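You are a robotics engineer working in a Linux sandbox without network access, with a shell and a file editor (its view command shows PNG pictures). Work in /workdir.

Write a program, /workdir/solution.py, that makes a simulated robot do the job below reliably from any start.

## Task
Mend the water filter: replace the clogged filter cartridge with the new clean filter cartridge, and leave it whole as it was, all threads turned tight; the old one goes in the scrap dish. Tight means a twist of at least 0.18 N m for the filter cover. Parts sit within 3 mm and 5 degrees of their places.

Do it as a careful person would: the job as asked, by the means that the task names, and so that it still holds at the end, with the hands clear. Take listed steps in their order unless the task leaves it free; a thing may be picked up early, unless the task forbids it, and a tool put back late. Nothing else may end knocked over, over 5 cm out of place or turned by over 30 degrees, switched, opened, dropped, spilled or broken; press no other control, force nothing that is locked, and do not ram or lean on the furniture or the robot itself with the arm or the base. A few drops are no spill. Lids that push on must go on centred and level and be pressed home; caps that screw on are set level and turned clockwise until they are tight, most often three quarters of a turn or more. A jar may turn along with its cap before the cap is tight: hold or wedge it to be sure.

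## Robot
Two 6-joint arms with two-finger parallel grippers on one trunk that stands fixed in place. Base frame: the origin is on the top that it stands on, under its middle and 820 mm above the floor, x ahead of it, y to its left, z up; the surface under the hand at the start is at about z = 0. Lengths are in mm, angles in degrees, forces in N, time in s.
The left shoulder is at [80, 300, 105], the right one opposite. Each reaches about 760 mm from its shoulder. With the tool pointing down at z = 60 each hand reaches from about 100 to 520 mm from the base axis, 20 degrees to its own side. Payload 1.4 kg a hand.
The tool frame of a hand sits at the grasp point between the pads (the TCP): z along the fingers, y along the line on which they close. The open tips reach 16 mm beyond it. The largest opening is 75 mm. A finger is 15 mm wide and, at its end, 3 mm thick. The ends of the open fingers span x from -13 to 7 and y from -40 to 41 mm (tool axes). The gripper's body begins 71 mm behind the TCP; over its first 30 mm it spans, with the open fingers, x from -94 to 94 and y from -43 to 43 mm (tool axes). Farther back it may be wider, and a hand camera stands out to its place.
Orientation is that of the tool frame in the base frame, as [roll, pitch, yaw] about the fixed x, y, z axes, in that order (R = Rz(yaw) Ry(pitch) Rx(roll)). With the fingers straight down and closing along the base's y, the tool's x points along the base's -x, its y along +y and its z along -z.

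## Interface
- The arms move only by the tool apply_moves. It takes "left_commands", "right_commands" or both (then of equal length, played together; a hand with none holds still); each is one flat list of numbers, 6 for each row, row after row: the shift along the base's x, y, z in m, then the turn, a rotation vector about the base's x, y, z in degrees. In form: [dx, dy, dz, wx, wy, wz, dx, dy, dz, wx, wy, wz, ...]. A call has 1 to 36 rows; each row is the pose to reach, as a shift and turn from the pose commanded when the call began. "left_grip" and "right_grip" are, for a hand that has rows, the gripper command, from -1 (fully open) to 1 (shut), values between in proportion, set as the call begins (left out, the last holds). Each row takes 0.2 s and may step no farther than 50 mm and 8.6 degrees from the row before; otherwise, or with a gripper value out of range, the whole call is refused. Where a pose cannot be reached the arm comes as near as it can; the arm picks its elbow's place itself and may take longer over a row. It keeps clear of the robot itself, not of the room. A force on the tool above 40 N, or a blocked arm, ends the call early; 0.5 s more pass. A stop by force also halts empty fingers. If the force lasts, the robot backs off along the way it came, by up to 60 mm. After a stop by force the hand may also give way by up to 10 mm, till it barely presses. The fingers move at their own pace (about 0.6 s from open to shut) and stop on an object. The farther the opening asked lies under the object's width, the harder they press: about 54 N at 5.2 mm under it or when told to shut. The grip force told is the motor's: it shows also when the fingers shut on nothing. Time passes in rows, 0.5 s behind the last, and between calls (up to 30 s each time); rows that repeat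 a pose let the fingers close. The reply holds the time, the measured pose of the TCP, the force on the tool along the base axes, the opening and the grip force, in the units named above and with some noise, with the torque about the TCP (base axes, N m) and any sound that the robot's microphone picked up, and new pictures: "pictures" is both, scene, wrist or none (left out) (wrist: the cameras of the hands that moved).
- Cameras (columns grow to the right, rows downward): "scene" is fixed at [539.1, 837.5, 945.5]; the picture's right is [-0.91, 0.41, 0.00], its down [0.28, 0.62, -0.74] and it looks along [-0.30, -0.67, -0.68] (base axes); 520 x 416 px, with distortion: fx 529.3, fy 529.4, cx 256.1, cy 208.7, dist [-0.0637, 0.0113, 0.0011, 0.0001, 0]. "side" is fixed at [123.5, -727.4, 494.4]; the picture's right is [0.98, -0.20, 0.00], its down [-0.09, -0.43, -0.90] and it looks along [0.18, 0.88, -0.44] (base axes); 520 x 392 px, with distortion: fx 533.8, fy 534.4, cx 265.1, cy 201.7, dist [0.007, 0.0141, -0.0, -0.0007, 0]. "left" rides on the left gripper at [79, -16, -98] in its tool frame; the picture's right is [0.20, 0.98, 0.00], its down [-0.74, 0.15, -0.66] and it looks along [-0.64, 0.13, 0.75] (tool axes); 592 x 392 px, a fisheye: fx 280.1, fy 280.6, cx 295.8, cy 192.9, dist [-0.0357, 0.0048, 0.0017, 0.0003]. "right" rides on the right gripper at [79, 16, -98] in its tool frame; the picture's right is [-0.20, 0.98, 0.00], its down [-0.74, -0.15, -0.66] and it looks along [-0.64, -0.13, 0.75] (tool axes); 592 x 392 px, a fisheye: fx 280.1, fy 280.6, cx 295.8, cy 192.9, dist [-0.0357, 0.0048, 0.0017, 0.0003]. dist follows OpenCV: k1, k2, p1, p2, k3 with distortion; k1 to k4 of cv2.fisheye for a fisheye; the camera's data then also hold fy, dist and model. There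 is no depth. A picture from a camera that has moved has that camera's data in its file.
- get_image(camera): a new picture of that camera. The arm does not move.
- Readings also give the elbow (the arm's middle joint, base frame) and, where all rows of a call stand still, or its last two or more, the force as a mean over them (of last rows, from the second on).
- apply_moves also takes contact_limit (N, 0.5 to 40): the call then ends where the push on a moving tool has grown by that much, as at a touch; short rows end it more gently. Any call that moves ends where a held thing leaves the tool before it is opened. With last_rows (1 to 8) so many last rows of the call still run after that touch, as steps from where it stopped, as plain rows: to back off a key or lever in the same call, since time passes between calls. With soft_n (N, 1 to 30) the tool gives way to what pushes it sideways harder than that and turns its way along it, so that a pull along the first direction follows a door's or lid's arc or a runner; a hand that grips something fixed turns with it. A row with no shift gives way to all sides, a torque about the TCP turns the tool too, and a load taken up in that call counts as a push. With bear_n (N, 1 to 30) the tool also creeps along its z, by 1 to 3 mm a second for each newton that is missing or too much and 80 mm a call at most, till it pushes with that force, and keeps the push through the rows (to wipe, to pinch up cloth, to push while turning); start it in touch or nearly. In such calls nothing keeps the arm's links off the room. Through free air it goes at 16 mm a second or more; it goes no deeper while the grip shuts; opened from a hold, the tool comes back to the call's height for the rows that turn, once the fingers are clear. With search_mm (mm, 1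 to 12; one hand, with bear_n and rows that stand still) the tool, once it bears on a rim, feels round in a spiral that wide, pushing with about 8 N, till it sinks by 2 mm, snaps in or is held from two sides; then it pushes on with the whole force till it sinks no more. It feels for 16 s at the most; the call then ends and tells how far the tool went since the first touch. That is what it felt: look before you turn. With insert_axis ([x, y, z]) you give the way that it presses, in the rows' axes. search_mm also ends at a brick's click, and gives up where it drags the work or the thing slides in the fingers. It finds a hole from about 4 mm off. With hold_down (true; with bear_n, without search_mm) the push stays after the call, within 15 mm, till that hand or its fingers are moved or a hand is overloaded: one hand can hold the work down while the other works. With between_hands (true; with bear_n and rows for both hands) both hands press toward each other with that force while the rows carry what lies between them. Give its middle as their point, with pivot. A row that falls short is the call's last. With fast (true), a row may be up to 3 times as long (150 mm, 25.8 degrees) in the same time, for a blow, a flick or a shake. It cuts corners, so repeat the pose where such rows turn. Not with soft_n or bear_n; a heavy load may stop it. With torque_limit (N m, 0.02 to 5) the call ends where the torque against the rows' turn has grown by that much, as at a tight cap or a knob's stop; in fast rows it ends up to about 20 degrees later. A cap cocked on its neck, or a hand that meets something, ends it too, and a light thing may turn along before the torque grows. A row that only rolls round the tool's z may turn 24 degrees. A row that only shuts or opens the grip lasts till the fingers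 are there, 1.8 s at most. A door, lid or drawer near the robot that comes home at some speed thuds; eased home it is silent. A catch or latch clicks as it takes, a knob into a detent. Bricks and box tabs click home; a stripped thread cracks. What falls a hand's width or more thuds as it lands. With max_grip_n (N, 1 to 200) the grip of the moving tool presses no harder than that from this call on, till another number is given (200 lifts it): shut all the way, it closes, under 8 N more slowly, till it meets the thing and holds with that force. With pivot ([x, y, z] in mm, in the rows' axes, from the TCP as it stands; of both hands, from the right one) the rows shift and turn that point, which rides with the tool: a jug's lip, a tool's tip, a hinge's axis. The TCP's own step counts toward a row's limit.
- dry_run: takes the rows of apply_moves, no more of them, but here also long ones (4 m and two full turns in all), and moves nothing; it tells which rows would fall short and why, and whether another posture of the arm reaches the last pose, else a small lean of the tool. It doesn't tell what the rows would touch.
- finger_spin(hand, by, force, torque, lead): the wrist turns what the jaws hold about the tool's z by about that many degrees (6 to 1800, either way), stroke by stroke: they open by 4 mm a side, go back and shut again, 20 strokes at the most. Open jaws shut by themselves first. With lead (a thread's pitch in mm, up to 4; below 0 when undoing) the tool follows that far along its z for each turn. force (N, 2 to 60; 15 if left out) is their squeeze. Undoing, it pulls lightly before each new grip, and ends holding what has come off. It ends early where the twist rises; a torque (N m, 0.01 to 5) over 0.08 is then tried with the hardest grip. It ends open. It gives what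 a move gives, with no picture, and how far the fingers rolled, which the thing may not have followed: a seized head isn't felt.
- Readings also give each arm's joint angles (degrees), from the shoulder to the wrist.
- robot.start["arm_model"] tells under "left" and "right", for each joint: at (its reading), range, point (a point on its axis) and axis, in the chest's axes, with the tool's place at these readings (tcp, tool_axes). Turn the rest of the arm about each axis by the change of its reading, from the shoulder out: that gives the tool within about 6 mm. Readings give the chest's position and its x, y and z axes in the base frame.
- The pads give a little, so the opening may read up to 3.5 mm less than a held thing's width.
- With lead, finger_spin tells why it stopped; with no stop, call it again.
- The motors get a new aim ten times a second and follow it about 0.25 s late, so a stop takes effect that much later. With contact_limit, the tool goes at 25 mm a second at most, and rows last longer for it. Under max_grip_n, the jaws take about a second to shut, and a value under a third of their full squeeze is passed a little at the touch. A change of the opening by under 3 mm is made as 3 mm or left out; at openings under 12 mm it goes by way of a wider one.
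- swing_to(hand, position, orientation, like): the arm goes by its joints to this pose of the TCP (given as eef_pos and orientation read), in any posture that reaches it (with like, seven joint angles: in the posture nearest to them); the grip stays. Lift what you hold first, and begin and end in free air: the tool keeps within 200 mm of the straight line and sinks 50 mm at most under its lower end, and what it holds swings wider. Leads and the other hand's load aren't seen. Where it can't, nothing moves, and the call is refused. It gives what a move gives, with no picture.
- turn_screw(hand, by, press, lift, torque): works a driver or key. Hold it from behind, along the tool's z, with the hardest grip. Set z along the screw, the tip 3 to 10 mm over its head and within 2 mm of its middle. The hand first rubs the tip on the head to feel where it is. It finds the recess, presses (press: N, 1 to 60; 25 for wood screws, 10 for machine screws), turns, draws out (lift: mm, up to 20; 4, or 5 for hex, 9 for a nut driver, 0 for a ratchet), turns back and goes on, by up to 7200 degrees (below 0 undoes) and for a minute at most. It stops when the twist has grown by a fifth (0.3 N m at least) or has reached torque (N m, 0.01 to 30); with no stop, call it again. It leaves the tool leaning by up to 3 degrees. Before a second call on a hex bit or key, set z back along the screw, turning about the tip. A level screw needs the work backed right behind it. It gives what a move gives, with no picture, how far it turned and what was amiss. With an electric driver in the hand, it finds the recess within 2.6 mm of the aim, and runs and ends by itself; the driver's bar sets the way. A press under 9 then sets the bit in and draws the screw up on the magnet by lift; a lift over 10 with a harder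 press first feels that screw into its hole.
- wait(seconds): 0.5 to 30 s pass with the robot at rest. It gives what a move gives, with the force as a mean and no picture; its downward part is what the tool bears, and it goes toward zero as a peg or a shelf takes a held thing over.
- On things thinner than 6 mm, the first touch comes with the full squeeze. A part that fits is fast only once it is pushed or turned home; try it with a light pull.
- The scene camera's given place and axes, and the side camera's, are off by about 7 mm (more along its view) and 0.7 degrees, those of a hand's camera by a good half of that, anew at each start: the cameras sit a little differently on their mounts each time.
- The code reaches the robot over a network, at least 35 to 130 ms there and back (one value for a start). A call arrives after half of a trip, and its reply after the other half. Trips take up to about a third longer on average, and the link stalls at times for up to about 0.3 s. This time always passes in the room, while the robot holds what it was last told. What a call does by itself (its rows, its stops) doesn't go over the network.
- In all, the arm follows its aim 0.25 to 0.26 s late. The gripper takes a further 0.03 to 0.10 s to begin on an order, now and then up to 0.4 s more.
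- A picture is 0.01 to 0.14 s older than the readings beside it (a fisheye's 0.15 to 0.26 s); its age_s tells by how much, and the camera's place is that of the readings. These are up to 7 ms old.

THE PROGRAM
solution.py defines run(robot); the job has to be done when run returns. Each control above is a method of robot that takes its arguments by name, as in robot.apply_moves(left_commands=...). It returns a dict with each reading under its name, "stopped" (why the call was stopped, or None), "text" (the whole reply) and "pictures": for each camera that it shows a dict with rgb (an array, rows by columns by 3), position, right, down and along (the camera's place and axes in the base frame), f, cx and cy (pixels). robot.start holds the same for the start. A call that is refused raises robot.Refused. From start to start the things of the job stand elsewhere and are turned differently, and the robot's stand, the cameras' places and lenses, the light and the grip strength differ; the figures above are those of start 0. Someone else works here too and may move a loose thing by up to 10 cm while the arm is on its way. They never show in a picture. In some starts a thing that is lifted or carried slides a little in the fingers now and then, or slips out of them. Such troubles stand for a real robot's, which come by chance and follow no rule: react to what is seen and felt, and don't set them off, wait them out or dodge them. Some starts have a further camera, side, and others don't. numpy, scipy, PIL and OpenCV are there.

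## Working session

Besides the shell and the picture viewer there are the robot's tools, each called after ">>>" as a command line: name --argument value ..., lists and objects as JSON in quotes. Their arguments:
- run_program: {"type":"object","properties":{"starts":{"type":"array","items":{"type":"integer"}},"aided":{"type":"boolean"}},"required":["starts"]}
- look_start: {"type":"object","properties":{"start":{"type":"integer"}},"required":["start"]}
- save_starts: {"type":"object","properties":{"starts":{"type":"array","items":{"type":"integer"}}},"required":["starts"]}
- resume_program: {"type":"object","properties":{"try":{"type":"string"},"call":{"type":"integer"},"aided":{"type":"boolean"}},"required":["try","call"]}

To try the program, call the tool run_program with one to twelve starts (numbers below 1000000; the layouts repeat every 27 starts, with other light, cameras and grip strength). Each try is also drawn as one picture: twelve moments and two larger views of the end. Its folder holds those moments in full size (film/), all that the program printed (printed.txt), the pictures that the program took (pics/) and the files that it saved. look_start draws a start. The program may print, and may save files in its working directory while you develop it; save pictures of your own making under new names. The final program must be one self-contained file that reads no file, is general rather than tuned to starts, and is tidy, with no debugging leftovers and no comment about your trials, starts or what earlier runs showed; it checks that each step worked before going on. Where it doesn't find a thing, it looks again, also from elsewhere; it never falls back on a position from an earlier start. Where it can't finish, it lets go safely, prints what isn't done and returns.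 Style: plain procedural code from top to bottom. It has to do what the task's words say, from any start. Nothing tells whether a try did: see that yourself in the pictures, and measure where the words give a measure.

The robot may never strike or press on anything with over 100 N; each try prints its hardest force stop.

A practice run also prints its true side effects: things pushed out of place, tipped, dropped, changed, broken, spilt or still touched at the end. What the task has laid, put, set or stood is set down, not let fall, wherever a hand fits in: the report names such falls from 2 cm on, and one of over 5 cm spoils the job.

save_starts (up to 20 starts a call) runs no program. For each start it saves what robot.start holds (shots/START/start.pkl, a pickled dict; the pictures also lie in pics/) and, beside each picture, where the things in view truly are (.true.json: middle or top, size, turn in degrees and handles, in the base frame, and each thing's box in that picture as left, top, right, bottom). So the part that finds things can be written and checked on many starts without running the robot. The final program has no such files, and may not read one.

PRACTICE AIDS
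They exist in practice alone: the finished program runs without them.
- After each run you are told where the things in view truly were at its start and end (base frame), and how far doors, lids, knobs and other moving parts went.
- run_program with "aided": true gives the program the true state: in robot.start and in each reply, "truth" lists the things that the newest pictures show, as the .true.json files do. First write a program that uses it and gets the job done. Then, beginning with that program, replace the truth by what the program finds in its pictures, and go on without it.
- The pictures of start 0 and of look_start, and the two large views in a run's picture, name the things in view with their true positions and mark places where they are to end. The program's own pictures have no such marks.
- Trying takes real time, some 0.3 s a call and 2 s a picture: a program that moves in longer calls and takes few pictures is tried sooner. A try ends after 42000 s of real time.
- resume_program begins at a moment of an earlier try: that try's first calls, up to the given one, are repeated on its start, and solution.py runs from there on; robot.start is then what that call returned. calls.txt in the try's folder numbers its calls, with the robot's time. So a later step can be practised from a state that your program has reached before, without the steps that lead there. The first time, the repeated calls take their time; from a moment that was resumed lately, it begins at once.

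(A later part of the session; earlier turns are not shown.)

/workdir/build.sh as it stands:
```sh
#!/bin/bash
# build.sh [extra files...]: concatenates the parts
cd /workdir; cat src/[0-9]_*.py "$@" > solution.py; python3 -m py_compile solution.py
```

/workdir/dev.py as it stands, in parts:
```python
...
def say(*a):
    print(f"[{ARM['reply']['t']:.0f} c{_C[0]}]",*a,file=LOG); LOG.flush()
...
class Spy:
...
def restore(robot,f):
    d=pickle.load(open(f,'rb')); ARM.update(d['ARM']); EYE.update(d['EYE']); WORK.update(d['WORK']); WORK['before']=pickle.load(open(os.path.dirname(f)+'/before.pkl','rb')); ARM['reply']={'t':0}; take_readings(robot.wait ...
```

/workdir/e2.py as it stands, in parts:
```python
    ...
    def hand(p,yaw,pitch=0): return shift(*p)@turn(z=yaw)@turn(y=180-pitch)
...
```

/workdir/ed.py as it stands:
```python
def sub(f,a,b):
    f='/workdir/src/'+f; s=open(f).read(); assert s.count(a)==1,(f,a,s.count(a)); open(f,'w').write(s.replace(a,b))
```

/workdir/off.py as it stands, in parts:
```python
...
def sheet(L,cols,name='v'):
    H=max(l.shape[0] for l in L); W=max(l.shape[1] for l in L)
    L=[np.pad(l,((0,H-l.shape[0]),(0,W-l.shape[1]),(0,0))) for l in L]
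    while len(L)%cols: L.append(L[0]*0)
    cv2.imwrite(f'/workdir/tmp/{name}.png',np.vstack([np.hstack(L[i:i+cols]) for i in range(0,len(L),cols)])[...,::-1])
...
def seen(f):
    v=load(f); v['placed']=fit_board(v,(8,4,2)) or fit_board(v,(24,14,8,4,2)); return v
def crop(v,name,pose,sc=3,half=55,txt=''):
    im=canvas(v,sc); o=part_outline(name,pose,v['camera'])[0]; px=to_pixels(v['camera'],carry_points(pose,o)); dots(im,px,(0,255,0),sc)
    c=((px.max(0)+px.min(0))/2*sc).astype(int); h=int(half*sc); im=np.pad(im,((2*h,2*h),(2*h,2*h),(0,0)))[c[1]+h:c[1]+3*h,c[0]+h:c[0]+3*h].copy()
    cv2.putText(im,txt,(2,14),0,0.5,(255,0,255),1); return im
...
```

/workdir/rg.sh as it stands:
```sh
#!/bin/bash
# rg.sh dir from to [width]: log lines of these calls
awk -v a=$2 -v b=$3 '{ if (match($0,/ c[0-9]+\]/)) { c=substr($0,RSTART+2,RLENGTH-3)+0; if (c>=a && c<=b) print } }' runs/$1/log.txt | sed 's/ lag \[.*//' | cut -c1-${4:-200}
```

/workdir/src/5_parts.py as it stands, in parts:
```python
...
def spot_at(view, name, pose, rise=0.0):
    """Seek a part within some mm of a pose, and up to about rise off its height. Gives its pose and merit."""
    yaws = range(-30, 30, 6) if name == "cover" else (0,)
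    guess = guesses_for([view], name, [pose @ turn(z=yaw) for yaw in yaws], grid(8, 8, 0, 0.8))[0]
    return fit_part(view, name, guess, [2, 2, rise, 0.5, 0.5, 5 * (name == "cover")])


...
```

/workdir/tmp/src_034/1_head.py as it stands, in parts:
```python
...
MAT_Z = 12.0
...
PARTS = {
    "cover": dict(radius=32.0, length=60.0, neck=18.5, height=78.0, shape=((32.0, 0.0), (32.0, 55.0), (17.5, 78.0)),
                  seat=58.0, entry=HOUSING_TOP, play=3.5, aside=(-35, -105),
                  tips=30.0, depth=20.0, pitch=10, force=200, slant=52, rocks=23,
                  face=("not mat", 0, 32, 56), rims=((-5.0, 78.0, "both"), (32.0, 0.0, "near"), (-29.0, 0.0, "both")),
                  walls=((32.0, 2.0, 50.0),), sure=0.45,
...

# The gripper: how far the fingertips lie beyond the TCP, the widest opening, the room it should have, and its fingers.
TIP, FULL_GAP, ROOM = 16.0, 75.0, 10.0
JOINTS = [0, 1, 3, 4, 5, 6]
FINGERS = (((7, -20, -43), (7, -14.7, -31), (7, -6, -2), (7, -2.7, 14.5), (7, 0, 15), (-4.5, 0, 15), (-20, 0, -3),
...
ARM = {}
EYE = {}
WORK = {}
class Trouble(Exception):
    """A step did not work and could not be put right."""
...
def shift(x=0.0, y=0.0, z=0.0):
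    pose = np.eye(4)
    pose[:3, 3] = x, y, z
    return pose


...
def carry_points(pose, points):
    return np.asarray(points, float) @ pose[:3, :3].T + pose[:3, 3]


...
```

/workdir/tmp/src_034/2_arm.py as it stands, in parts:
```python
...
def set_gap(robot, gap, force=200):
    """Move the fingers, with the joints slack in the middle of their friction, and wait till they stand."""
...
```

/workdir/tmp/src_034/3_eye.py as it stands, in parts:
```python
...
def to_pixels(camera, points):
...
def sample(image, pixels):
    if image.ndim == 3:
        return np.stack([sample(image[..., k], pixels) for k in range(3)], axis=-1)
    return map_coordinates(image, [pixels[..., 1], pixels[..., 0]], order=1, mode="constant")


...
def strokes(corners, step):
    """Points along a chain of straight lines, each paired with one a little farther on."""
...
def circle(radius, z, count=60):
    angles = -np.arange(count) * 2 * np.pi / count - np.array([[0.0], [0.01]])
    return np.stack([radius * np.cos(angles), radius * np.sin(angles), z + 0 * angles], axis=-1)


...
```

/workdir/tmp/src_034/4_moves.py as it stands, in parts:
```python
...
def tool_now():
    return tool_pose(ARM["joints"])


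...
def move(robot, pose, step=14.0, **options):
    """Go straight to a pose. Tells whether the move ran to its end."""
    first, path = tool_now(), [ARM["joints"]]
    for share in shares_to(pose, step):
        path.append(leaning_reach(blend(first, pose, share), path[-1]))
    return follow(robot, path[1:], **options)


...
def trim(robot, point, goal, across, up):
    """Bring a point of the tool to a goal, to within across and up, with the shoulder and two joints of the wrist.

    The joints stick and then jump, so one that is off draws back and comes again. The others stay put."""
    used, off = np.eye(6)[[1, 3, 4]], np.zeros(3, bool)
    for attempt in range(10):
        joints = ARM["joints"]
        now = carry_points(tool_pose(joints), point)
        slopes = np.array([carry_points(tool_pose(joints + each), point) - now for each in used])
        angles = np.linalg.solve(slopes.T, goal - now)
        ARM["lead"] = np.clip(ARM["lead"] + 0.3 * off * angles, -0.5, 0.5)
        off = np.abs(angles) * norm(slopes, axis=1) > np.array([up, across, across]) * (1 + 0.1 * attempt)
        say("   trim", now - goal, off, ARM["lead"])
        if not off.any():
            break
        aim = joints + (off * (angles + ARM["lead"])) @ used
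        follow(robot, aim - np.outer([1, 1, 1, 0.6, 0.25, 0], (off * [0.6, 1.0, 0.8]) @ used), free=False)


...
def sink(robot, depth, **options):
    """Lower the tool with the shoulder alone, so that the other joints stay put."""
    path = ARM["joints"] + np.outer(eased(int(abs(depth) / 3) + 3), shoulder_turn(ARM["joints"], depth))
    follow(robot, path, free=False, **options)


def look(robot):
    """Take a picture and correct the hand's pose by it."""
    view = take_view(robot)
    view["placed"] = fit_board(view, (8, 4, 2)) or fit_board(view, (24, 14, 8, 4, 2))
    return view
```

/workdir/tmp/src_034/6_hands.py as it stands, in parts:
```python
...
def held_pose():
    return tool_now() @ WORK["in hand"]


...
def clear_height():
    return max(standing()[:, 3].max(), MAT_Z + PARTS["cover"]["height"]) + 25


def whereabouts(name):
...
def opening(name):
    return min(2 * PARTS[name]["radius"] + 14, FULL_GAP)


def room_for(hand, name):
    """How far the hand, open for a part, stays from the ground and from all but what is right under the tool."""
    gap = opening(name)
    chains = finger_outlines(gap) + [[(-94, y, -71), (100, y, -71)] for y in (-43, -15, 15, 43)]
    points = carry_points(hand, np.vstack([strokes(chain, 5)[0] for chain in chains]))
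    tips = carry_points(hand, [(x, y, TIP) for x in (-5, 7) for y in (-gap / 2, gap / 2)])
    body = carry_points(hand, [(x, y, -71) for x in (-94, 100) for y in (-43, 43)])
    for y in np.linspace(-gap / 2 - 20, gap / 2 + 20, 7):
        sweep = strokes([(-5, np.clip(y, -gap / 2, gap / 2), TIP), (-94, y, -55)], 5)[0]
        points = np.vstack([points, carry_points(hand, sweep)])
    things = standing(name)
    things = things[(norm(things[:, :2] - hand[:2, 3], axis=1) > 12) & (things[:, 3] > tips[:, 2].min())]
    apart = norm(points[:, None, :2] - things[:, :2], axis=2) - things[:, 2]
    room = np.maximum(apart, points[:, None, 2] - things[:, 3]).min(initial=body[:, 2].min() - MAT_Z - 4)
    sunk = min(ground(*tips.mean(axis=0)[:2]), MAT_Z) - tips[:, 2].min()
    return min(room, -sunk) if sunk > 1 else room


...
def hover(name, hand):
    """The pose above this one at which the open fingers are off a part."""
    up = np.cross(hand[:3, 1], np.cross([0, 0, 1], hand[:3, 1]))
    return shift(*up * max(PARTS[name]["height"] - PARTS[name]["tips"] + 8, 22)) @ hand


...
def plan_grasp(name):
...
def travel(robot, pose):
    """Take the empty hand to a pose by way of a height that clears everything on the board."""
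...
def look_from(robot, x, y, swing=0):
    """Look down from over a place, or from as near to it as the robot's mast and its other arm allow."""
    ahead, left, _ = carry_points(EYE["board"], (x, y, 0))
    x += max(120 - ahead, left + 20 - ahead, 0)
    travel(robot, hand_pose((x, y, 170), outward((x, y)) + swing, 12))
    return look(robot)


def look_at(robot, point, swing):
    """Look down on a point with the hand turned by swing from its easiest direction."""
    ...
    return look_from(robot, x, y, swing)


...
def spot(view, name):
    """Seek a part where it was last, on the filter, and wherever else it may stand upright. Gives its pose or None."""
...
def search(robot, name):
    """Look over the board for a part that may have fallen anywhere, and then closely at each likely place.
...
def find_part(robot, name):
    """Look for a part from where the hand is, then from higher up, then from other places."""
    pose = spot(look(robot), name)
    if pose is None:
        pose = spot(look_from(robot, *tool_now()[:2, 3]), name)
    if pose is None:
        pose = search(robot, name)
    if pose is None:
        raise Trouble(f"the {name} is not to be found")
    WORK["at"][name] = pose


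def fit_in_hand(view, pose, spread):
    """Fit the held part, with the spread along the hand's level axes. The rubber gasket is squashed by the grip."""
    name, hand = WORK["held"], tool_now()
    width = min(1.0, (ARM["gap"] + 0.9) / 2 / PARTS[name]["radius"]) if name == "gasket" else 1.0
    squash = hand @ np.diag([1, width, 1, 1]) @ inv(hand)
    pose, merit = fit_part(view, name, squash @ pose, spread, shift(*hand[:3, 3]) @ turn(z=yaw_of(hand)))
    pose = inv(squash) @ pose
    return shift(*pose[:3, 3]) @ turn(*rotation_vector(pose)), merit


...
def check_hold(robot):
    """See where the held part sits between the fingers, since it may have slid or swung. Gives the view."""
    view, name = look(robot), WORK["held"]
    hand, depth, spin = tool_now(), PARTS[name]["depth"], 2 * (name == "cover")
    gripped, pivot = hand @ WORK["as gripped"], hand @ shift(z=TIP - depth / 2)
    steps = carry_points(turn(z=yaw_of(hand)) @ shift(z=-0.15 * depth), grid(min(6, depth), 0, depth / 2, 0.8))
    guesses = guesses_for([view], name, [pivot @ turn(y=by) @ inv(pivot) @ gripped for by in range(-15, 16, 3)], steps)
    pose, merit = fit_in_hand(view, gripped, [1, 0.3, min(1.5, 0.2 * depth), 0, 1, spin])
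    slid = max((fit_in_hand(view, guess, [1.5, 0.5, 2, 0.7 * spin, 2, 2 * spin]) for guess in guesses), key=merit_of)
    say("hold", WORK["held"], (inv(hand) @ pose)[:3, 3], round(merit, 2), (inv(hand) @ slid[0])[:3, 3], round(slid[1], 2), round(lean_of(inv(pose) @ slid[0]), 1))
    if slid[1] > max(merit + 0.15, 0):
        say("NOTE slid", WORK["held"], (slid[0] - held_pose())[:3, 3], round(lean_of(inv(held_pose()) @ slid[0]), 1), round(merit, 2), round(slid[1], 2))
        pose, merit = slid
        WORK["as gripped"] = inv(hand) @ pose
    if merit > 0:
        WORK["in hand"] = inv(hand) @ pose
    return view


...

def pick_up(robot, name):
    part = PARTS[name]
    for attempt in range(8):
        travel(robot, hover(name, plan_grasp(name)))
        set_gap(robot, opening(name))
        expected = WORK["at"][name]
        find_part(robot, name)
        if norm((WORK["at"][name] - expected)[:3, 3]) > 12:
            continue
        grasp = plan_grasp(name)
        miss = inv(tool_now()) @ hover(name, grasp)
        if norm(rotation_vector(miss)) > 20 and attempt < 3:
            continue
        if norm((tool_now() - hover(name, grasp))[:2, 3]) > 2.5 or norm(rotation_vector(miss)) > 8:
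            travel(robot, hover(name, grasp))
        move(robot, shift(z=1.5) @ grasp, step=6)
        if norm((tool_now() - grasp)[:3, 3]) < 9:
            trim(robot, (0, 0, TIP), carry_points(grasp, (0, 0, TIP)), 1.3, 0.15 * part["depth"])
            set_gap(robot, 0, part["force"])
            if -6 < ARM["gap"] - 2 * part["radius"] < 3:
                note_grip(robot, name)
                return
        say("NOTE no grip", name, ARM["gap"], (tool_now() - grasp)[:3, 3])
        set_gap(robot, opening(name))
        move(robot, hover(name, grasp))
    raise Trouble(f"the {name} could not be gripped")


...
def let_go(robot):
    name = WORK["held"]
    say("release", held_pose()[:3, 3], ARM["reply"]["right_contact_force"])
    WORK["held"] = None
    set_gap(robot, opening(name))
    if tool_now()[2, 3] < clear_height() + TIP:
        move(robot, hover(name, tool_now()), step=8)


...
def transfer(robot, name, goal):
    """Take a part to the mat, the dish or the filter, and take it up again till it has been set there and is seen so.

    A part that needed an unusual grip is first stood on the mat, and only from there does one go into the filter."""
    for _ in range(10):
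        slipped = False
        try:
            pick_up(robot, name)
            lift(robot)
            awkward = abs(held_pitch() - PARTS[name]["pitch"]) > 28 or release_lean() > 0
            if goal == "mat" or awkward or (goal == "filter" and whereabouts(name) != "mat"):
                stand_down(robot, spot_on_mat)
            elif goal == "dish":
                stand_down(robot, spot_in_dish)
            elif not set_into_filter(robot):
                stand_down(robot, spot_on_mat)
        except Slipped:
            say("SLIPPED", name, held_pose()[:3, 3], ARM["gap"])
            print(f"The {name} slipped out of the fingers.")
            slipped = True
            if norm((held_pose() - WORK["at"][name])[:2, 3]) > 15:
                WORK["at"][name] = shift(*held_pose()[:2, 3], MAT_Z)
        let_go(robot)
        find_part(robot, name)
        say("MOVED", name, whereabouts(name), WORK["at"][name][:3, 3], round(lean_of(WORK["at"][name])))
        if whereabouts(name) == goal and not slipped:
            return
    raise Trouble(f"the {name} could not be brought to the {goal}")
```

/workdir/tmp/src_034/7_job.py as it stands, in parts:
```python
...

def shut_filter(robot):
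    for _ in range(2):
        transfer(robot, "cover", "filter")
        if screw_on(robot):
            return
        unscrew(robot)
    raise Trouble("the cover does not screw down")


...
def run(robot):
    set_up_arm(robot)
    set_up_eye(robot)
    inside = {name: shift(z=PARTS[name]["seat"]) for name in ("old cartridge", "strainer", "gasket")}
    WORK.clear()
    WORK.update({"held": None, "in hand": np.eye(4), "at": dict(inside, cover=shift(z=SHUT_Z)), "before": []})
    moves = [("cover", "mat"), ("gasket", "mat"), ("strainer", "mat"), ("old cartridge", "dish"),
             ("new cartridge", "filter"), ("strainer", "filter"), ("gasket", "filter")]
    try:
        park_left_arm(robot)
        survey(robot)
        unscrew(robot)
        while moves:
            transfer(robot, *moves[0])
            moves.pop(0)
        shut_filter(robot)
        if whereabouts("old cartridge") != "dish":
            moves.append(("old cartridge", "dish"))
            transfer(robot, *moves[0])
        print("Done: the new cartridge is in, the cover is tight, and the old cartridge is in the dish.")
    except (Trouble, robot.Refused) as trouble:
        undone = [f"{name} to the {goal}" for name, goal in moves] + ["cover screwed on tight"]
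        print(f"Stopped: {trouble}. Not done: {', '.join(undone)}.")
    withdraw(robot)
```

View /workdir/tmp/v.png

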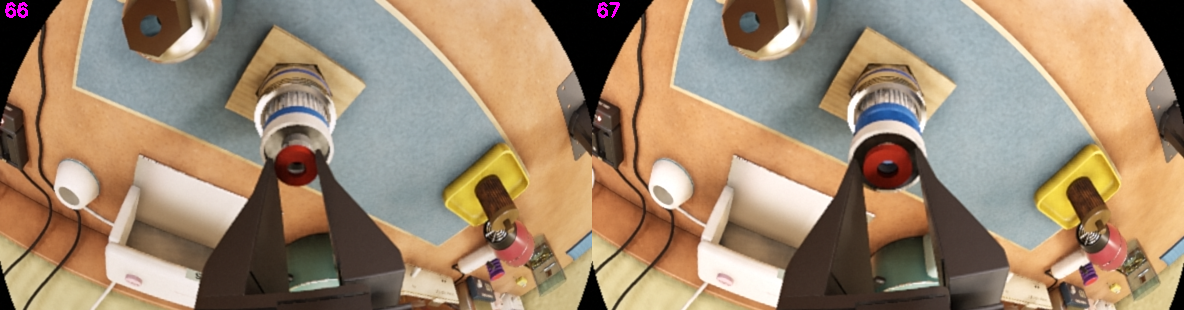

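```bash
cd /workdir && ./rg.sh 034_start2713 493 580 330 | sed -E 's/(clean|cover|clogged|housing|scrap dish|mesh strainer):\[[^]]*\]t[0-9A-Za-z]+ ?//g' | cut -c1-150 | grep -v "follow.*free" 
```

```text
[768 c493] view 92 by find_part tool [-61.9  66.   51.4] gap 39.2 gasket:[244, 31, 15]t180 
[768 c493] spot gasket -> [-56.4  74.9  12. ]r[-0.  0.  0.]
[768 c493] MOVED gasket mat [-56.36  74.87  12.  ] 0
[774 c498] view 93 by find_part tool [-58.7  71.6  48.9] gap 39.2 gasket:[244, 31, 15]t180 
[774 c498] spot gasket -> [-56.9  74.8  12. ]r[-0.  0.  0.]
[777 c500]    trim [-0.7  -0.33 -0.09] [False False False] [-0.32  0.22 -0.07]
[780 c504] view 94 by note_grip tool [-58.4  73.7  29.6] gap 22.2 gasket:[243, 31, 15]t180 
[780 c504] gripped gasket 22.2 [-0.47  0.15 17.68] 0.21
[784 c507] view 95 by check_hold tool [-58.1  72.3 147.9] gap 22.2 gasket:[243, 31, 133]t178 
[784 c507] hold gasket [-0.7   0.06 18.02] 0.19 [-2.83 -0.32 21.26] 0.32 6.3
[787 c510] view 96 by check_hold tool [ -1.8  -4.2 147.7] gap 22.2 gasket:[301, -46, 132]t180 
[787 c510] hold gasket [-0.71  0.04 18.07] 0.21 [-2.47 -0.31 20.65] 0.3 3.4
[787 c510] miss [ 0.53 -1.48 18.68] 1.735969650690668
[791 c513] view 97 by check_hold tool [ -3.3  -2.4 126.7] gap 22.2 gasket:[301, -46, 112]t179 
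[791 c513] hold gasket [-0.49  0.19 17.97] 0.23 [-2.98 -0.33 21.45] 0.4 5.6
[791 c513] NOTE slid gasket [ 2.13  1.54 -3.13] 6.2 0.23 0.4
[791 c513] miss [ 3.    0.3  -5.43] 4.868574294886737
[798 c516] view 98 by check_hold tool [ -1.5  -5.4 130.4] gap 22.2 gasket:[299, -47, 115]t175 
[798 c516] hold gasket [-3.16 -0.38 21.66] 0.4 [-4.48 -0.61 23.45] 0.4 1.9
[798 c516] miss [-1.98 -0.1  -3.15] 0.6926664331113913
[798 c516]    trim [-1.98 -0.1  -3.15] [ True  True  True] [-0.32  0.22 -0.07]
[802 c518]   follow 6 PRESS d [ 0. -1.  0. -0.  0.  0.] e [-0.02  0.27 -0.11  0.08  0.11  0.07] mm [ 0.5 -0.1 -1. ]
[802 c518]    trim [-0.41 -0.89  0.82] [False  True False] [-0.28  0.15 -0.09]
[804 c520]   follow 6 PRESS d [ 0.  0.  0. -0.  0.  0.] e [-0.11 -0.04  0.08 -0.03 -0.09 -0.01] mm [ 0.2 -0.5 -0.2]
[804 c520]    trim [-0.11 -1.17  0.65] [False  True  True] [-0.28  0.09 -0.09]
[807 c522]   follow 6 PRESS d [ 0.  0.  0. -0. -0.  0.] e [-0.06  0.   -0.04  0.44 -0.05  0.05] mm [-0.9 -1.5  0.3]
[807 c522]    trim [-1.58 -1.74  0.63] [False  True False] [-0.28 -0.06 -0.08]
[810 c524]   follow 6 PRESS d [ 0.  0.  0. -1.  0.  0.] e [-0.03  0.02  0.03  0.08 -0.02 -0.03] mm [-0.2 -0.4 -0.2]
[810 c524]    trim [-0.14 -0.13  0.29] [False False False] [-0.28 -0.08 -0.08]
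[810 c525] view 99 by check_hold tool [ -0.6  -4.4 133.1] gap 22.2 gasket:[300, -46, 119]t175 
[810 c525] hold gasket [-3.25 -0.42 21.72] 0.28 [-4.68 -0.65 23.69] 0.31 2.2
[810 c525] miss [-0.65  0.94  0.64] 0.30786255503015014
[810 c525]    trim [-0.65  0.94  0.64] [False False  True] [-0.28 -0.08 -0.08]
[813 c527]   follow 6 PRESS d [0. 0. 0. 0. 0. 0.] e [-0.01 -0.04  0.05 -0.15 -0.08 -0.01] mm [ 0.1  0.4 -0.1]
[813 c527]    trim [0.14 0.93 0.75] [False  True False] [-0.28 -0.08 -0.04]
[816 c529]   follow 6 PRESS d [0. 0. 0. 0. 0. 0.] e [-0.03  0.05 -0.12  0.14 -0.08 -0.02] mm [-0.1 -0.1  0.2]
[816 c529]    trim [-0.33  0.51  0.93] [False False  True] [-0.28 -0.06 -0.04]
[819 c531]   follow 6 PRESS d [0. 0. 0. 0. 0. 0.] e [ 0.04 -0.03  0.04 -0.15  0.04  0.03] mm [0.2 0.4 0. ]
[819 c531]    trim [0.25 0.7  1.04] [False  True False] [-0.28 -0.06 -0.02]
[822 c533]   follow 6 PRESS d [0. 0. 0. 0. 0. 0.] e [ 0.06  0.02 -0.03  0.01 -0.04 -0.04] mm [-0.3  0.4 -0. ]
[822 c533]    trim [-0.3   0.79  1.02] [False False  True] [-0.28 -0.03 -0.02]
[825 c535]   follow 6 PRESS d [0. 0. 0. 0. 0. 0.] e [-0.    0.01 -0.01 -0.04 -0.07  0.09] mm [-0.1  0.3 -0.1]
[825 c535]    trim [0.16 0.67 1.12] [False False False] [-0.28 -0.03  0.01]
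[825 c536] view 100 by check_hold tool [ -0.4  -3.7 134. ] gap 22.2 gasket:[301, -47, 119]t174 
[825 c536] hold gasket [-3.26 -0.43 21.73] 0.25 [-5.19 -0.74 24.3 ] 0.35 3.9
[825 c536] miss [-0.02  0.19  0.94] 0.5913743973489476
[828 c538]   follow 8 PRESS d [0. 3. 0. 0. 0. 0.] e [ 0.06 -0.93 -0.11  0.18  0.13  0.01] mm [-0.3 -0.4  5.9]
[828 c538] sunk to [ -0.94  -1.3  100.59] [-2.0, -1.7, 3.2]
[831 c540]   follow 4 PRESS d [0. 1. 0. 0. 0. 0.] e [ 0.05 -1.01 -0.03  0.05  0.09 -0.05] mm [-0.2 -0.2  6. ]
[831 c540] release [ -0.94  -1.33 100.68] [-1.0, -1.8, 2.5]
[836 c545] view 101 by find_part tool [ -0.8  -5.9 138.6] gap 38.9 gasket:[311, -121, 15]t0 
[836 c545] spot gasket -> [  8.6 -78.   12. ]r[-0. -0. -0.]
[836 c545] MOVED gasket mat [  8.63 -78.02  12.  ] 0
[850 c554] view 102 by find_part tool [  7.  -78.2  50.2] gap 38.9 
[850 c554] spot gasket -> None
[853 c557] view 103 by look_from tool [  7.2 -81.7 167.7] gap 38.9 gasket:[311, -121, 15]t0 
[853 c557] spot gasket -> None
[858 c562] view 104 by look_from tool [-40.8 -30.8 168.5] gap 75.1 gasket:[311, -121, 15]t0 
[862 c565] view 105 by look_from tool [-22.  119.7 166.4] gap 75.1 gasket:[311, -121, 15]t0 
[869 c568] view 106 by look_from tool [ -31.3 -160.6  169.9] gap 75.1 
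[874 c571] view 107 by look_from tool [ 69.2 -21.  167.2] gap 75.1 gasket:[311, -121, 15]t0 
[879 c574] view 108 by look_from tool [-130.3  -10.9  168.9] gap 75.1 
[882 c577] view 109 by look_from tool [-131.5 -101.3  169.1] gap 75.1 
[890 c580] view 110 by look_from tool [-41.3 244.6 165.5] gap 75.1 
[890 c580] BOARD True (np.int64(33), 78)
```

```bash
cd /workdir && python3 - <<'P'
from off import *
L=[]
for n in (62,92,93,101,102,103,107):
    v=seen(f'runs/034_start2713/w{n:03d}.pkl'); P=shift(8.6,-78,12) if n>100 else shift(-56,75,12)
    p,m=spot_at(v,'gasket',P); px=to_pixels(v['camera'],carry_points(p,circle(9,5,16)[0])); l=np.log(sample(v['rgb'],px)); red,light,blue=np.median(l,axis=0)
    print(n,round(m,2),np.round(v['debug'],2),p[:3,3],'light %.2f red %.2f blue %.2f'%(light,red-light,blue-light),EYE['mat'])
    L.append(crop(v,'gasket',p,3,45,f'{n} {m:.2f}'))
for n in (63,66,94,95,97):
    v=seen(f'runs/034_start2713/w{n:03d}.pkl'); p,m=fit_in_hand(v,tool_now()@WORK['in hand'],[1,.3,.8,0,1,0]); print(n,round(m,2),np.round(v['debug'],2)); L.append(crop(v,'gasket',p,3,45,f'{n} {m:.2f}'))
sheet(L,4)
P
```

```text
62 0.45 [1.   0.99] [-55.24  75.11  12.  ] light -1.06 red 1.32 blue -0.39 [135.72 145.26 139.62]
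92 0.26 [0.81 0.99] [-56.36  74.87  12.  ] light -0.57 red 1.03 blue -0.34 [144.3  154.76 152.33]
93 0.26 [0.81 0.99] [-56.85  74.79  12.  ] light -1.11 red 1.36 blue -0.40 [128.94 137.59 133.48]
101 0.4 [0.95 0.99] [  8.63 -78.02  12.  ] light -0.76 red 1.07 blue -0.29 [165.07 176.65 174.9 ]
102 -2.47 [0.31 0.01] [  5.45 -82.5   12.  ] light -0.64 red 0.28 blue -0.27 [159.37 170.32 172.24]
103 -1.77 [0.42 0.15] [  8.61 -78.4   12.  ] light -0.93 red 0.25 blue -0.30 [152.78 164.08 165.54]
107 -0.55 [0.  0.4] [  0.6 -86.   12. ] light -inf red nan blue nan [169.95 182.95 184.89]<stdin>:5: RuntimeWarning: divide by zero encountered in log
<stdin>:6: RuntimeWarning: invalid value encountered in scalar subtract
Traceback (most recent call last):
  File "<stdin>", line 7, in <module>
  File "/workdir/off.py", line 31, in crop
    cv2.putText(im,txt,(2,14),0,0.5,(255,0,255),1); return im
    ~~~~~~~~~~~^^^^^^^^^^^^^^^^^^^^^^^^^^^^^^^^^^^
cv2.error: OpenCV(4.12.0) :-1: error: (-5:Bad argument) in function 'putText'
> Overload resolution failed:
>  - Layout of the output array img is incompatible with cv::Mat
>  - Expected Ptr<cv::UMat> for argument 'img'
```

View /workdir/tmp/v.png

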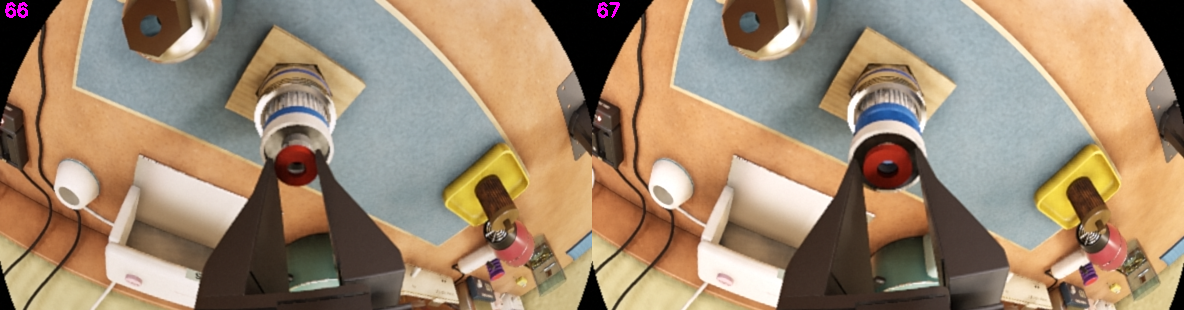

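```bash
cd /workdir && python3 - <<'P'
from off import *
L=[]
for n in (62,92,93,101,102,103,104):
    v=seen(f'runs/034_start2713/w{n:03d}.pkl'); P=shift(8.6,-78,12) if n>100 else shift(-56,75,12)
    p,m=spot_at(v,'gasket',P)
    L.append(crop(v,'gasket',p,3,45,f'{n} {m:.2f}'))
for n in (63,66,94,95,97):
    v=seen(f'runs/034_start2713/w{n:03d}.pkl'); p,m=fit_in_hand(v,tool_now()@WORK['in hand'],[1,.3,.8,0,1,0]); print(n,round(m,2),np.round(v['debug'],2)); L.append(crop(v,'gasket',p,4.5,30,f'{n} {m:.2f}'))
sheet(L,4)
P
```

```text
63 0.45 [1.   0.99]
66 0.42 [0.97 0.99]
94 0.19 [0.74 0.99]
95 0.19 [0.74 0.99]
97 0.23 [0.78 0.99]
```

View /workdir/tmp/v.png

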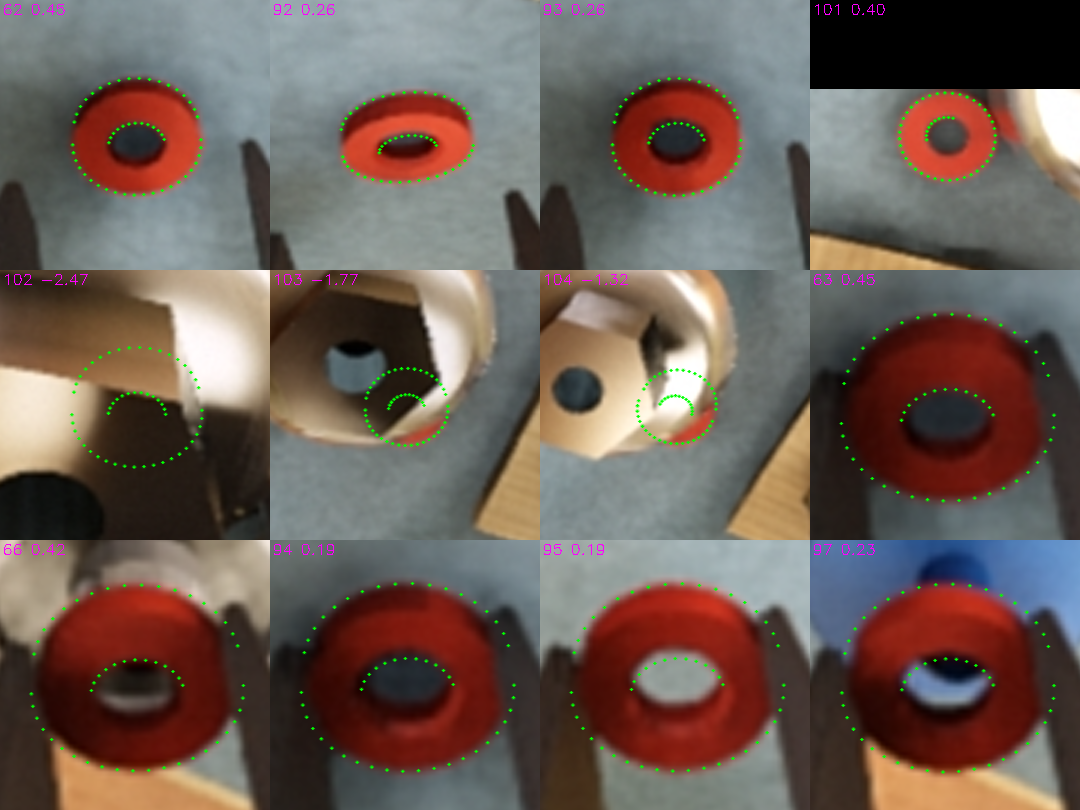

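```bash
cd /workdir && grep -h "NOTE slid" runs/02[4-9]*/log.txt runs/03*/log.txt | sed -E 's/^\[[^]]*\] NOTE slid //; s/ +/ /g' | tr '\n' '|'; echo; ./rg.sh 034_start2703 470 505 330 | sed -E 's/(clean|cover|clogged|housing|scrap dish|mesh strainer):\[[^]]*\]t[0-9A-Za-z]+ ?//g' | cut -c1-130 | grep -v "follow\|trim"
```

```text
new cartridge [2.26 1.99 0.07] 11.8 -0.62 0.06|new cartridge [-11.12 -4.55 2.36] 14.5 -1.21 0.12|new cartridge [-11.86 -5.01 3.09] 14.3 -0.97 0.25|gasket [ 5.77 -1.91 -0.07] 14.3 -0.05 0.28|old cartridge [ 0.5 1.18 -5.08] 1.2 -0.06 0.25|gasket [-0.33 -0.63 2.34] 12.9 -0.14 0.16|gasket [ 1.98 -1.28 -2.35] 17.4 -0.14 0.4|strainer [ 0.58 0.26 -5.38] 2.6 -1.22 0.24|new cartridge [-3.01 3.74 -4.14] 3.3 0.01 0.24|cover [-0.36 2.35 -1.16] 1.0 0.2 0.51|strainer [-1.37 1.64 -0.86] 0.3 -0.1 0.12|gasket [0.55 0.14 0.05] 10.0 0.05 0.42|old cartridge [ 0.14 0.96 -4.61] 1.8 0.09 0.27|gasket [ 2.13 1.54 -3.13] 6.2 0.23 0.4|old cartridge [ 0.34 0.97 -4.76] 0.7 -0.01 0.3|
[712 c474] view 78 by note_grip tool [ -1.9  -1.4 119.3] gap 24.5 gasket:[299, -50, 104]t16 
[712 c474] gripped gasket 24.5 [ 0.33  0.35 16.85] 0.1
[715 c477] view 79 by check_hold tool [ -3.3  -1.3 148.1] gap 24.5 gasket:[299, -50, 133]t16 
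[715 c477] hold gasket [ 0.58  0.44 16.68] 0.05 [-0.21  0.16 16.84] 0.42 9.0
[715 c477] NOTE slid gasket [0.55 0.14 0.05] 10.0 0.05 0.42
[715 c477] spot_on_mat -> [-54.7  76.6  12. ]
[719 c480] view 80 by check_hold tool [-53.4  79.1 144.5] gap 24.5 gasket:[248, 29, 130]t17 
[719 c480] hold gasket [-0.44  0.11 17.13] 0.42 [-0.51  0.09 17.25] 0.43 0.5
[719 c480] spot_on_mat -> [-54.7  76.6  12. ]
[723 c483] view 81 by check_hold tool [-52.4  79.1  55.8] gap 24.5 gasket:[247, 28, 40]t4 
[723 c483] hold gasket [-0.34  0.08 17.01] 0.42 [-0.28  0.1  16.97] 0.43 0.8
[723 c483] spot_on_mat -> [-54.7  76.6  12. ]
[729 c487] release [-54.5   75.15  11.6 ] [-0.1, -0.1, 2.5]
[734 c492] view 82 by find_part tool [-50.3  76.7  48.3] gap 38.8 gasket:[245, 25, 15]t0 
[734 c492] spot gasket -> [-54.5  75.6  12. ]r[ 0. -0. -0.]
[734 c492] MOVED gasket mat [-54.55  75.65  12.  ] 0
[739 c497] view 83 by find_part tool [-54.3  73.6  49.3] gap 38.8 gasket:[245, 25, 15]t0 
[739 c497] spot gasket -> [-54.4  75.6  12. ]r[-0.  0.  0.]
```

```bash
cd /workdir && ./rg.sh 034_start2703 405 470 330 | sed -E 's/(clean|cover|clogged|housing|scrap dish|mesh strainer):\[[^]]*\]t[0-9A-Za-z]+ ?//g' | cut -c1-130 | grep -v "follow.*free\|trim" | tail -42
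```

```text
[626 c408]   follow 6 PRESS d [ 0. -0.  0.  0.  0.  0.] e [-0.16 -0.01 -0.04  0.07 -0.1   0.04] mm [ 0.6 -0.4  0.3]
[629 c410]   follow 6 PRESS d [ 0.  0.  0.  0. -1.  0.] e [ 0.01 -0.05 -0.03  0.01  0.36  0.01] mm [ 0.9 -0.4  0.4]
[632 c412]   follow 6 PRESS d [0. 0. 0. 0. 0. 0.] e [ 0.02  0.03 -0.03  0.04 -0.1   0.02] mm [-0.4  0.2 -0.1]
[635 c414]   follow 6 PRESS d [0. 0. 0. 0. 0. 0.] e [-0.04 -0.02 -0.04  0.03 -0.   -0.04] mm [ 0.3 -0.1  0.3]
[638 c416]   follow 6 PRESS d [0. 0. 0. 0. 0. 0.] e [ 0.01 -0.1   0.02 -0.01  0.    0.01] mm [-0.   0.1  0.5]
[641 c420] view 71 by note_grip tool [-55.8  74.6  30.3] gap 22.2 gasket:[244, 25, 15]t0 
[641 c420] gripped gasket 22.2 [-0.1  -0.2  18.41] 0.42
[645 c423] view 72 by check_hold tool [-56.   75.9 147.4] gap 22.2 gasket:[244, 26, 133]t0 
[645 c423] hold gasket [-0.21 -0.22 18.59] 0.42 [-0.81 -0.35 19.37] 0.42 0.8
[649 c426] view 73 by check_hold tool [ -1.4  -3.4 148.1] gap 22.2 gasket:[300, -52, 132]t1 
[649 c426] hold gasket [-0.2  -0.22 18.59] 0.42 [-0.82 -0.36 19.4 ] 0.42 0.8
[649 c426] miss [ 0.26 -0.69 18.03] 2.0873340038328454
[652 c429] view 74 by check_hold tool [ -3.6  -3.2 127.9] gap 22.2 gasket:[299, -53, 112]t0 
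[652 c429] hold gasket [-0.17 -0.17 18.45] 0.42 [-0.48 -0.24 18.87] 0.42 0.3
[652 c429] miss [-0.16 -1.29 -1.68] 0.7679879293101095
[656 c431]   follow 6 PRESS d [ 0.  0.  0. -0. -0.  0.] e [-0.01  0.1  -0.04 -0.04  0.04 -0.01] mm [ 0.4  0.1 -0.4]
[658 c433]   follow 6 PRESS d [0. 0. 0. 0. 0. 0.] e [ 0.05  0.05 -0.13 -0.07 -0.09  0.05] mm [0.1 1.  0.2]
[662 c435]   follow 6 PRESS d [0. 0. 0. 0. 0. 0.] e [ 0.04  0.02  0.06 -0.07  0.23  0.04] mm [ 0.4 -0.2 -0.4]
[662 c436] view 75 by check_hold tool [ -2.2  -2.7 127.3] gap 22.2 gasket:[299, -51, 112]t1 
[662 c436] hold gasket [-0.05 -0.21 18.37] 0.4 [-0.92 -0.37 19.47] 0.42 1.4
[662 c436] miss [-0.58  0.46 -1.63] 0.554390325263798
[666 c438]   follow 7 PRESS d [0. 3. 0. 0. 0. 0.] e [-0.11 -0.81 -0.35  0.27 -0.04 -0.01] mm [ 0.5 -0.3  6. ]
[666 c438] sunk to [ -1.15  -1.34 100.81] [-1.9, -3.0, 2.9]
[668 c440]   follow 5 PRESS d [0. 1. 0. 0. 0. 0.] e [-0.01 -0.87 -0.28  0.26 -0.   -0.01] mm [-0.  -0.1  6.1]
[668 c440] release [ -1.1   -1.39 100.78] [-2.5, -2.8, 4.3]
[673 c445] view 76 by find_part tool [ -2.6  -3.3 136.5] gap 39.0 gasket:[299, -51, 104]t17 
[673 c445] spot gasket -> [ -1.2  -1.1 102.6]r[ 0. -0. -0.]
[673 c445] MOVED gasket astray [ -1.22  -1.06 102.63] 0
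[679 c450] view 77 by find_part tool [ -0.7  -2.3 139.7] gap 39.0 gasket:[299, -51, 104]t17 
[679 c450] spot gasket -> [ -1.1  -0.9 102.5]r[ 3. -4.  1.]
[688 c456]   follow 6 PRESS d [ 0. -0.  0.  0.  0.  0.] e [ 0.13  0.28  0.01 -0.02  0.2   0.03] mm [-0.1  0.2 -1.6]
[691 c458]   follow 6 PRESS d [ 0. -0.  0.  0.  0.  0.] e [-0.02  0.37 -0.   -0.   -0.   -0.02] mm [ 0.2 -0.  -2.1]
[694 c460]   follow 6 PRESS d [ 0. -0.  0.  0.  0.  0.] e [-0.04  0.43  0.03 -0.01  0.    0.06] mm [ 0.2 -0.1 -2.5]
[697 c462]   follow 6 PRESS d [ 0. -1.  0.  0.  0.  0.] e [-0.18  0.57 -0.11  0.04 -0.1  -0.08] mm [ 0.9 -0.3 -2.8]
[700 c464]   follow 6 PRESS d [ 0. -1.  0.  0.  0.  0.] e [ 0.    0.56  0.   -0.    0.    0.  ] mm [ 0.1  0.1 -3.1]
[703 c466]   follow 6 PRESS d [ 0. -1.  0.  0.  0.  0.] e [0.   0.63 0.   0.   0.   0.  ] mm [ 0.1  0.1 -3.5]
[706 c468]   follow 6 PRESS d [ 0. -1.  0.  0.  0.  0.] e [ 0.01  0.6   0.08 -0.08  0.02  0.01] mm [ 0.1  0.1 -3.7]
[708 c470]   follow 6 PRESS d [ 0. -1.  0.  0.  0.  0.] e [0.03 0.46 0.03 0.01 0.05 0.03] mm [-0.1  0.  -2.7]
```

```bash
cd /workdir && cat > t39.py <<'P'
import glob,re,sys,numpy as np
np.set_printoptions(precision=2,suppress=True,linewidth=170)
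R=[]
for f in sum([glob.glob(f'runs/{r}_start*/log.txt') for r in sys.argv[1:]],[]):
    cur=[]
    for l in open(f):
        m=re.search(r'trim \[([^]]*)\] \[([^]]*)\]',l)
        if m: cur.append((np.array(m[1].split(),float),[x=='True' for x in m[2].split()]))
        elif 'follow' not in l and cur: R.append(cur); cur=[]
n=np.array([len(c) for c in R]); print('rounds',np.bincount(n)); print('unfinished',[(c[-1][0],c[-1][1]) for c in R if any(c[-1][1])])
P=[(a[0][2],b[0][2]) for c in R for a,b in zip(c,c[1:]) if a[1][0]]
P=np.array(P)
for lo,hi in((-9,-2),(-2,-1),(-1,0),(0,1),(1,2),(2,9)):
    s=P[(P[:,0]>=lo)&(P[:,0]<hi)]; print(lo,hi,len(s),np.percentile(s[:,1],[10,50,90]) if len(s) else '', 'stuck',(np.abs(s[:,0]-s[:,1])<0.2).mean().round(2) if len(s) else '')
P
python3 t39.py 031 034
```

```text
rounds [ 0 75 82 66 46 23 17 10  3  2  4]
unfinished [(array([ 0.38, -0.31,  1.26]), [False, False, True]), (array([-1.03,  0.58,  0.75]), [False, False, True]), (array([-1.85, -2.15, -0.56]), [False, True, False])]
-9 -2 111 [-2.75 -1.52  0.62] stuck 0.16
-2 -1 75 [-1.75 -1.28  0.01] stuck 0.47
-1 0 59 [-0.98 -0.81 -0.42] stuck 0.64
0 1 12 [-0.34  0.79  1.03] stuck 0.58
1 2 28 [-1.84  1.03  1.28] stuck 0.46
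2 9 17 [-0.31  1.61  2.61] stuck 0.12
```

```bash
cd /workdir && python3 - <<'P'
from ed import sub
sub('6_hands.py','''    if slid[1] > max(merit + 0.15, 0):''','''    if slid[1] > max(merit + 0.15, 2 * merit + 0.05, 0):''')
sub('6_hands.py','''def pick_up(robot, name):
''','''def open_fingers(robot, name):
    """Open the fingers off a part. From the gasket they rise half open, or they could wedge in the strainer's rim."""
    if name == "gasket":
        set_gap(robot, 2 * PARTS[name]["radius"] + 3.5)
        move(robot, shift(z=7) @ tool_now(), step=2, free=False)
    set_gap(robot, opening(name))


def pick_up(robot, name):
''')
sub('6_hands.py','''        set_gap(robot, opening(name))
        move(robot, hover(name, grasp))
''','''        open_fingers(robot, name)
        move(robot, hover(name, grasp))
''')
sub('6_hands.py','''    name = WORK["held"]
    say("release", held_pose()[:3, 3], ARM["reply"]["right_contact_force"])
    WORK["held"] = None
    set_gap(robot, opening(name))
    if tool_now()[2, 3] < clear_height() + TIP:
        move(robot, hover(name, tool_now()), step=8)
''','''    name, hand = WORK["held"], tool_now()
    say("release", held_pose()[:3, 3], ARM["reply"]["right_contact_force"])
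    WORK["held"] = None
    open_fingers(robot, name)
    if hand[2, 3] < clear_height() + TIP:
        move(robot, hover(name, hand), step=8)
''')
sub('6_hands.py','''        move(robot, shift(z=7) @ tool_now(), step=2, free=False)
    set_gap(robot, opening(name))
''','''        sink(robot, -9)
    set_gap(robot, opening(name))
''')
sub('6_hands.py','''def room_for(hand, name):
    """How far the hand, open for a part, stays from the ground and from all but what is right under the tool."""
''','''def clearance(points, things):
    apart = norm(points[:, None, :2] - things[:, :2], axis=2) - things[:, 2]
    return np.maximum(apart, points[:, None, 2] - things[:, 3]).min(initial=np.inf)


def room_for(hand, name):
    """How far the hand, open for a part, stays from the ground and from all but what is right under the tool.

    A blocked view of the fingertips counts as little room."""
''')
sub('6_hands.py','''    apart = norm(points[:, None, :2] - things[:, :2], axis=2) - things[:, 2]
    room = np.maximum(apart, points[:, None, 2] - things[:, 3]).min(initial=body[:, 2].min() - MAT_Z - 4)
''','''    sight = carry_points(hand, strokes([(0, 0, TIP), EYE["mount"][:3, 3]], 5)[0])
    room = min(clearance(points, things), max(clearance(sight, things), 2), body[:, 2].min() - MAT_Z - 4)
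''')
sub('6_hands.py','''    """Look for a part from where the hand is, then from higher up, then from other places."""
    pose = spot(look(robot), name)
    if pose is None:
        pose = spot(look_from(robot, *tool_now()[:2, 3]), name)
''','''    """Look for a part from where the hand is, then from higher up and from either side, then all over the board."""
    pose, place = spot(look(robot), name), WORK["at"].get(name, tool_now())[:3, 3]
    for swing in (0, 70, -70):
        if pose is None:
            pose = spot(look_at(robot, place, swing), name)
''')
sub('6_hands.py','''    for _ in range(10):
        slipped = False
        try:
''','''    for attempt in range(10):
        if attempt and goal == "filter" and whereabouts(name) == "mat" and name in STACK[1:]:
            confirm(robot, STACK[STACK.index(name) - 1], "filter")
        slipped = False
        try:
''')
sub('6_hands.py','''    raise Trouble(f"the {name} could not be brought to the {goal}")''','''    raise Trouble(f"the {name} could not be brought to the {goal}")


def confirm(robot, name, goal):
    """See that a part is still where it was put, and put it back if it is not."""
    travel(robot, hover(name, plan_grasp(name)))
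    set_gap(robot, opening(name))
    find_part(robot, name)
    say("NOTE confirm", name, whereabouts(name))
    if whereabouts(name) != goal:
        transfer(robot, name, goal)''')
sub('7_job.py','''            moves.append(("old cartridge", "dish"))
            transfer(robot, *moves[0])
''','''            confirm(robot, "old cartridge", "dish")
''')
sub('7_job.py','''        shut_filter(robot)
        if whereabouts("old cartridge") != "dish":
            confirm(robot, "old cartridge", "dish")
''','''        if whereabouts("old cartridge") != "dish":
            confirm(robot, "old cartridge", "dish")
        shut_filter(robot)
''')
sub('1_head.py','''}

# The gripper:''','''}
STACK = ["new cartridge", "strainer", "gasket", "cover"]

# The gripper:''')
P
python3 t14.py 2>&1 | tail -27 | cut -c1-200 | awk 'NR%3==1'; cat t15.py | head -40
```

```text
0 [303.0, -89.0] |cov -25,-104 r13 y-24 |gas -55,77 r12 y0 |str -46,135 r23 y0 |old -43,272 r59 y0 |new p5 r19 y0 |str p5 r19 y0 |gas p5 r12 y0 |cov p10 r14 y-12 0s
3 [301.0, -49.0] |cov -25,-104 r13 y-24 |gas -55,77 r12 y0 |str -46,135 r23 y0 |old -43,272 r59 y0 |new p5 r19 y0 |str p5 r18 y0 |gas p5 r12 y0 |cov p10 r14 y-12 0s
6 [303.0, -59.0] |cov -25,-104 r13 y-24 |gas -55,77 r12 y0 |str -46,135 r23 y0 |old -43,272 r59 y0 |new p5 r19 y0 |str p5 r18 y0 |gas p5 r12 y0 |cov p10 r10 y12 0s
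9 [291.0, -82.0] |cov -25,-104 r12 y-24 |gas -55,77 r14 y0 |str -46,135 r23 y0 |old -43,272 r59 y0 |new p5 r19 y0 |str p5 r21 y0 |gas p5 r14 y0 |cov p10 r12 y12 0s
12 [240.0, -51.0] |cov -25,-104 r10 y24 |gas -55,77 r12 y0 |str -46,135 r21 y0 |old -43,272 r59 y0 |new p5 r19 y0 |str p5 r21 y0 |gas p5 r12 y0 |cov p10 r10 y0 0s
15 [314.0, -39.0] |cov -25,-104 r11 y-12 |gas -55,77 r11 y0 |str -46,135 r23 y0 |old -43,272 r59 y0 |new p5 r19 y0 |str p5 r18 y0 |gas p5 r11 y0 |cov p10 r17 y-12 0s
18 [304.0, -96.0] |cov -25,-104 r13 y-24 |gas -55,77 r12 y0 |str -46,135 r23 y0 |old -43,272 r59 y0 |new p5 r19 y0 |str p5 r19 y0 |gas p5 r12 y0 |cov p10 r15 y-12 0s
21 [302.0, -128.0] |cov -25,-104 r12 y-12 |gas -55,77 r12 y0 |str -46,135 r23 y0 |old -43,272 r59 y0 |new p5 r17 y0 |str p5 r18 y0 |gas p5 r12 y0 |cov p10 r10 y0 0s
24 [293.0, -83.0] |cov -25,-104 r12 y-24 |gas -55,77 r13 y0 |str -46,135 r23 y0 |old -43,272 r59 y0 |new p5 r19 y0 |str p5 r20 y0 |gas p5 r13 y0 |cov p10 r10 y12 0s
from t14 import *
import t14
_s=t14.setup
def job(k):
    rng=np.random.default_rng(k)
    def st(n):
        c=_s(n)
        while True:
            p=np.array([50,-109])+rng.uniform(-100,100,2)
            if norm(p-[50,-109])<100 and p[0]<70 and p[1]>-180 and norm(p)>75 and all(norm(p-q[:2])>q[2]+22 for q in np.array(PEGS)): break
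        WORK['at']['new cartridge']=shift(*p,12); c['centre']=[round(v) for v in p]; return c
    t14.setup=st
    return one([5,4,23,12,21,0][k%6])
for s in Pool(2).map(job,range(18)): print(s)
```

```bash
cd /workdir && cat > e9.py <<'P'
def run(robot):
    robot=Spy(robot); restore(robot,'/workdir/runs/034_start2713/w061.pkl')
    for k in range(10):
        transfer(robot,'gasket','filter'); transfer(robot,'gasket','mat')
        if k%3==0: confirm(robot,'strainer','filter')
P
./build.sh dev.py e9.py; sed -n 360,366p runs/034_start2713/calls.txt | cut -c1-80
```

```text
360 553.1 s apply_moves
361 554.1 s wait
362 555.7 s apply_moves
363 556.8 s wait
364 556.9 s get_image
365 558.6 s apply_moves
366 559.7 s wait
```

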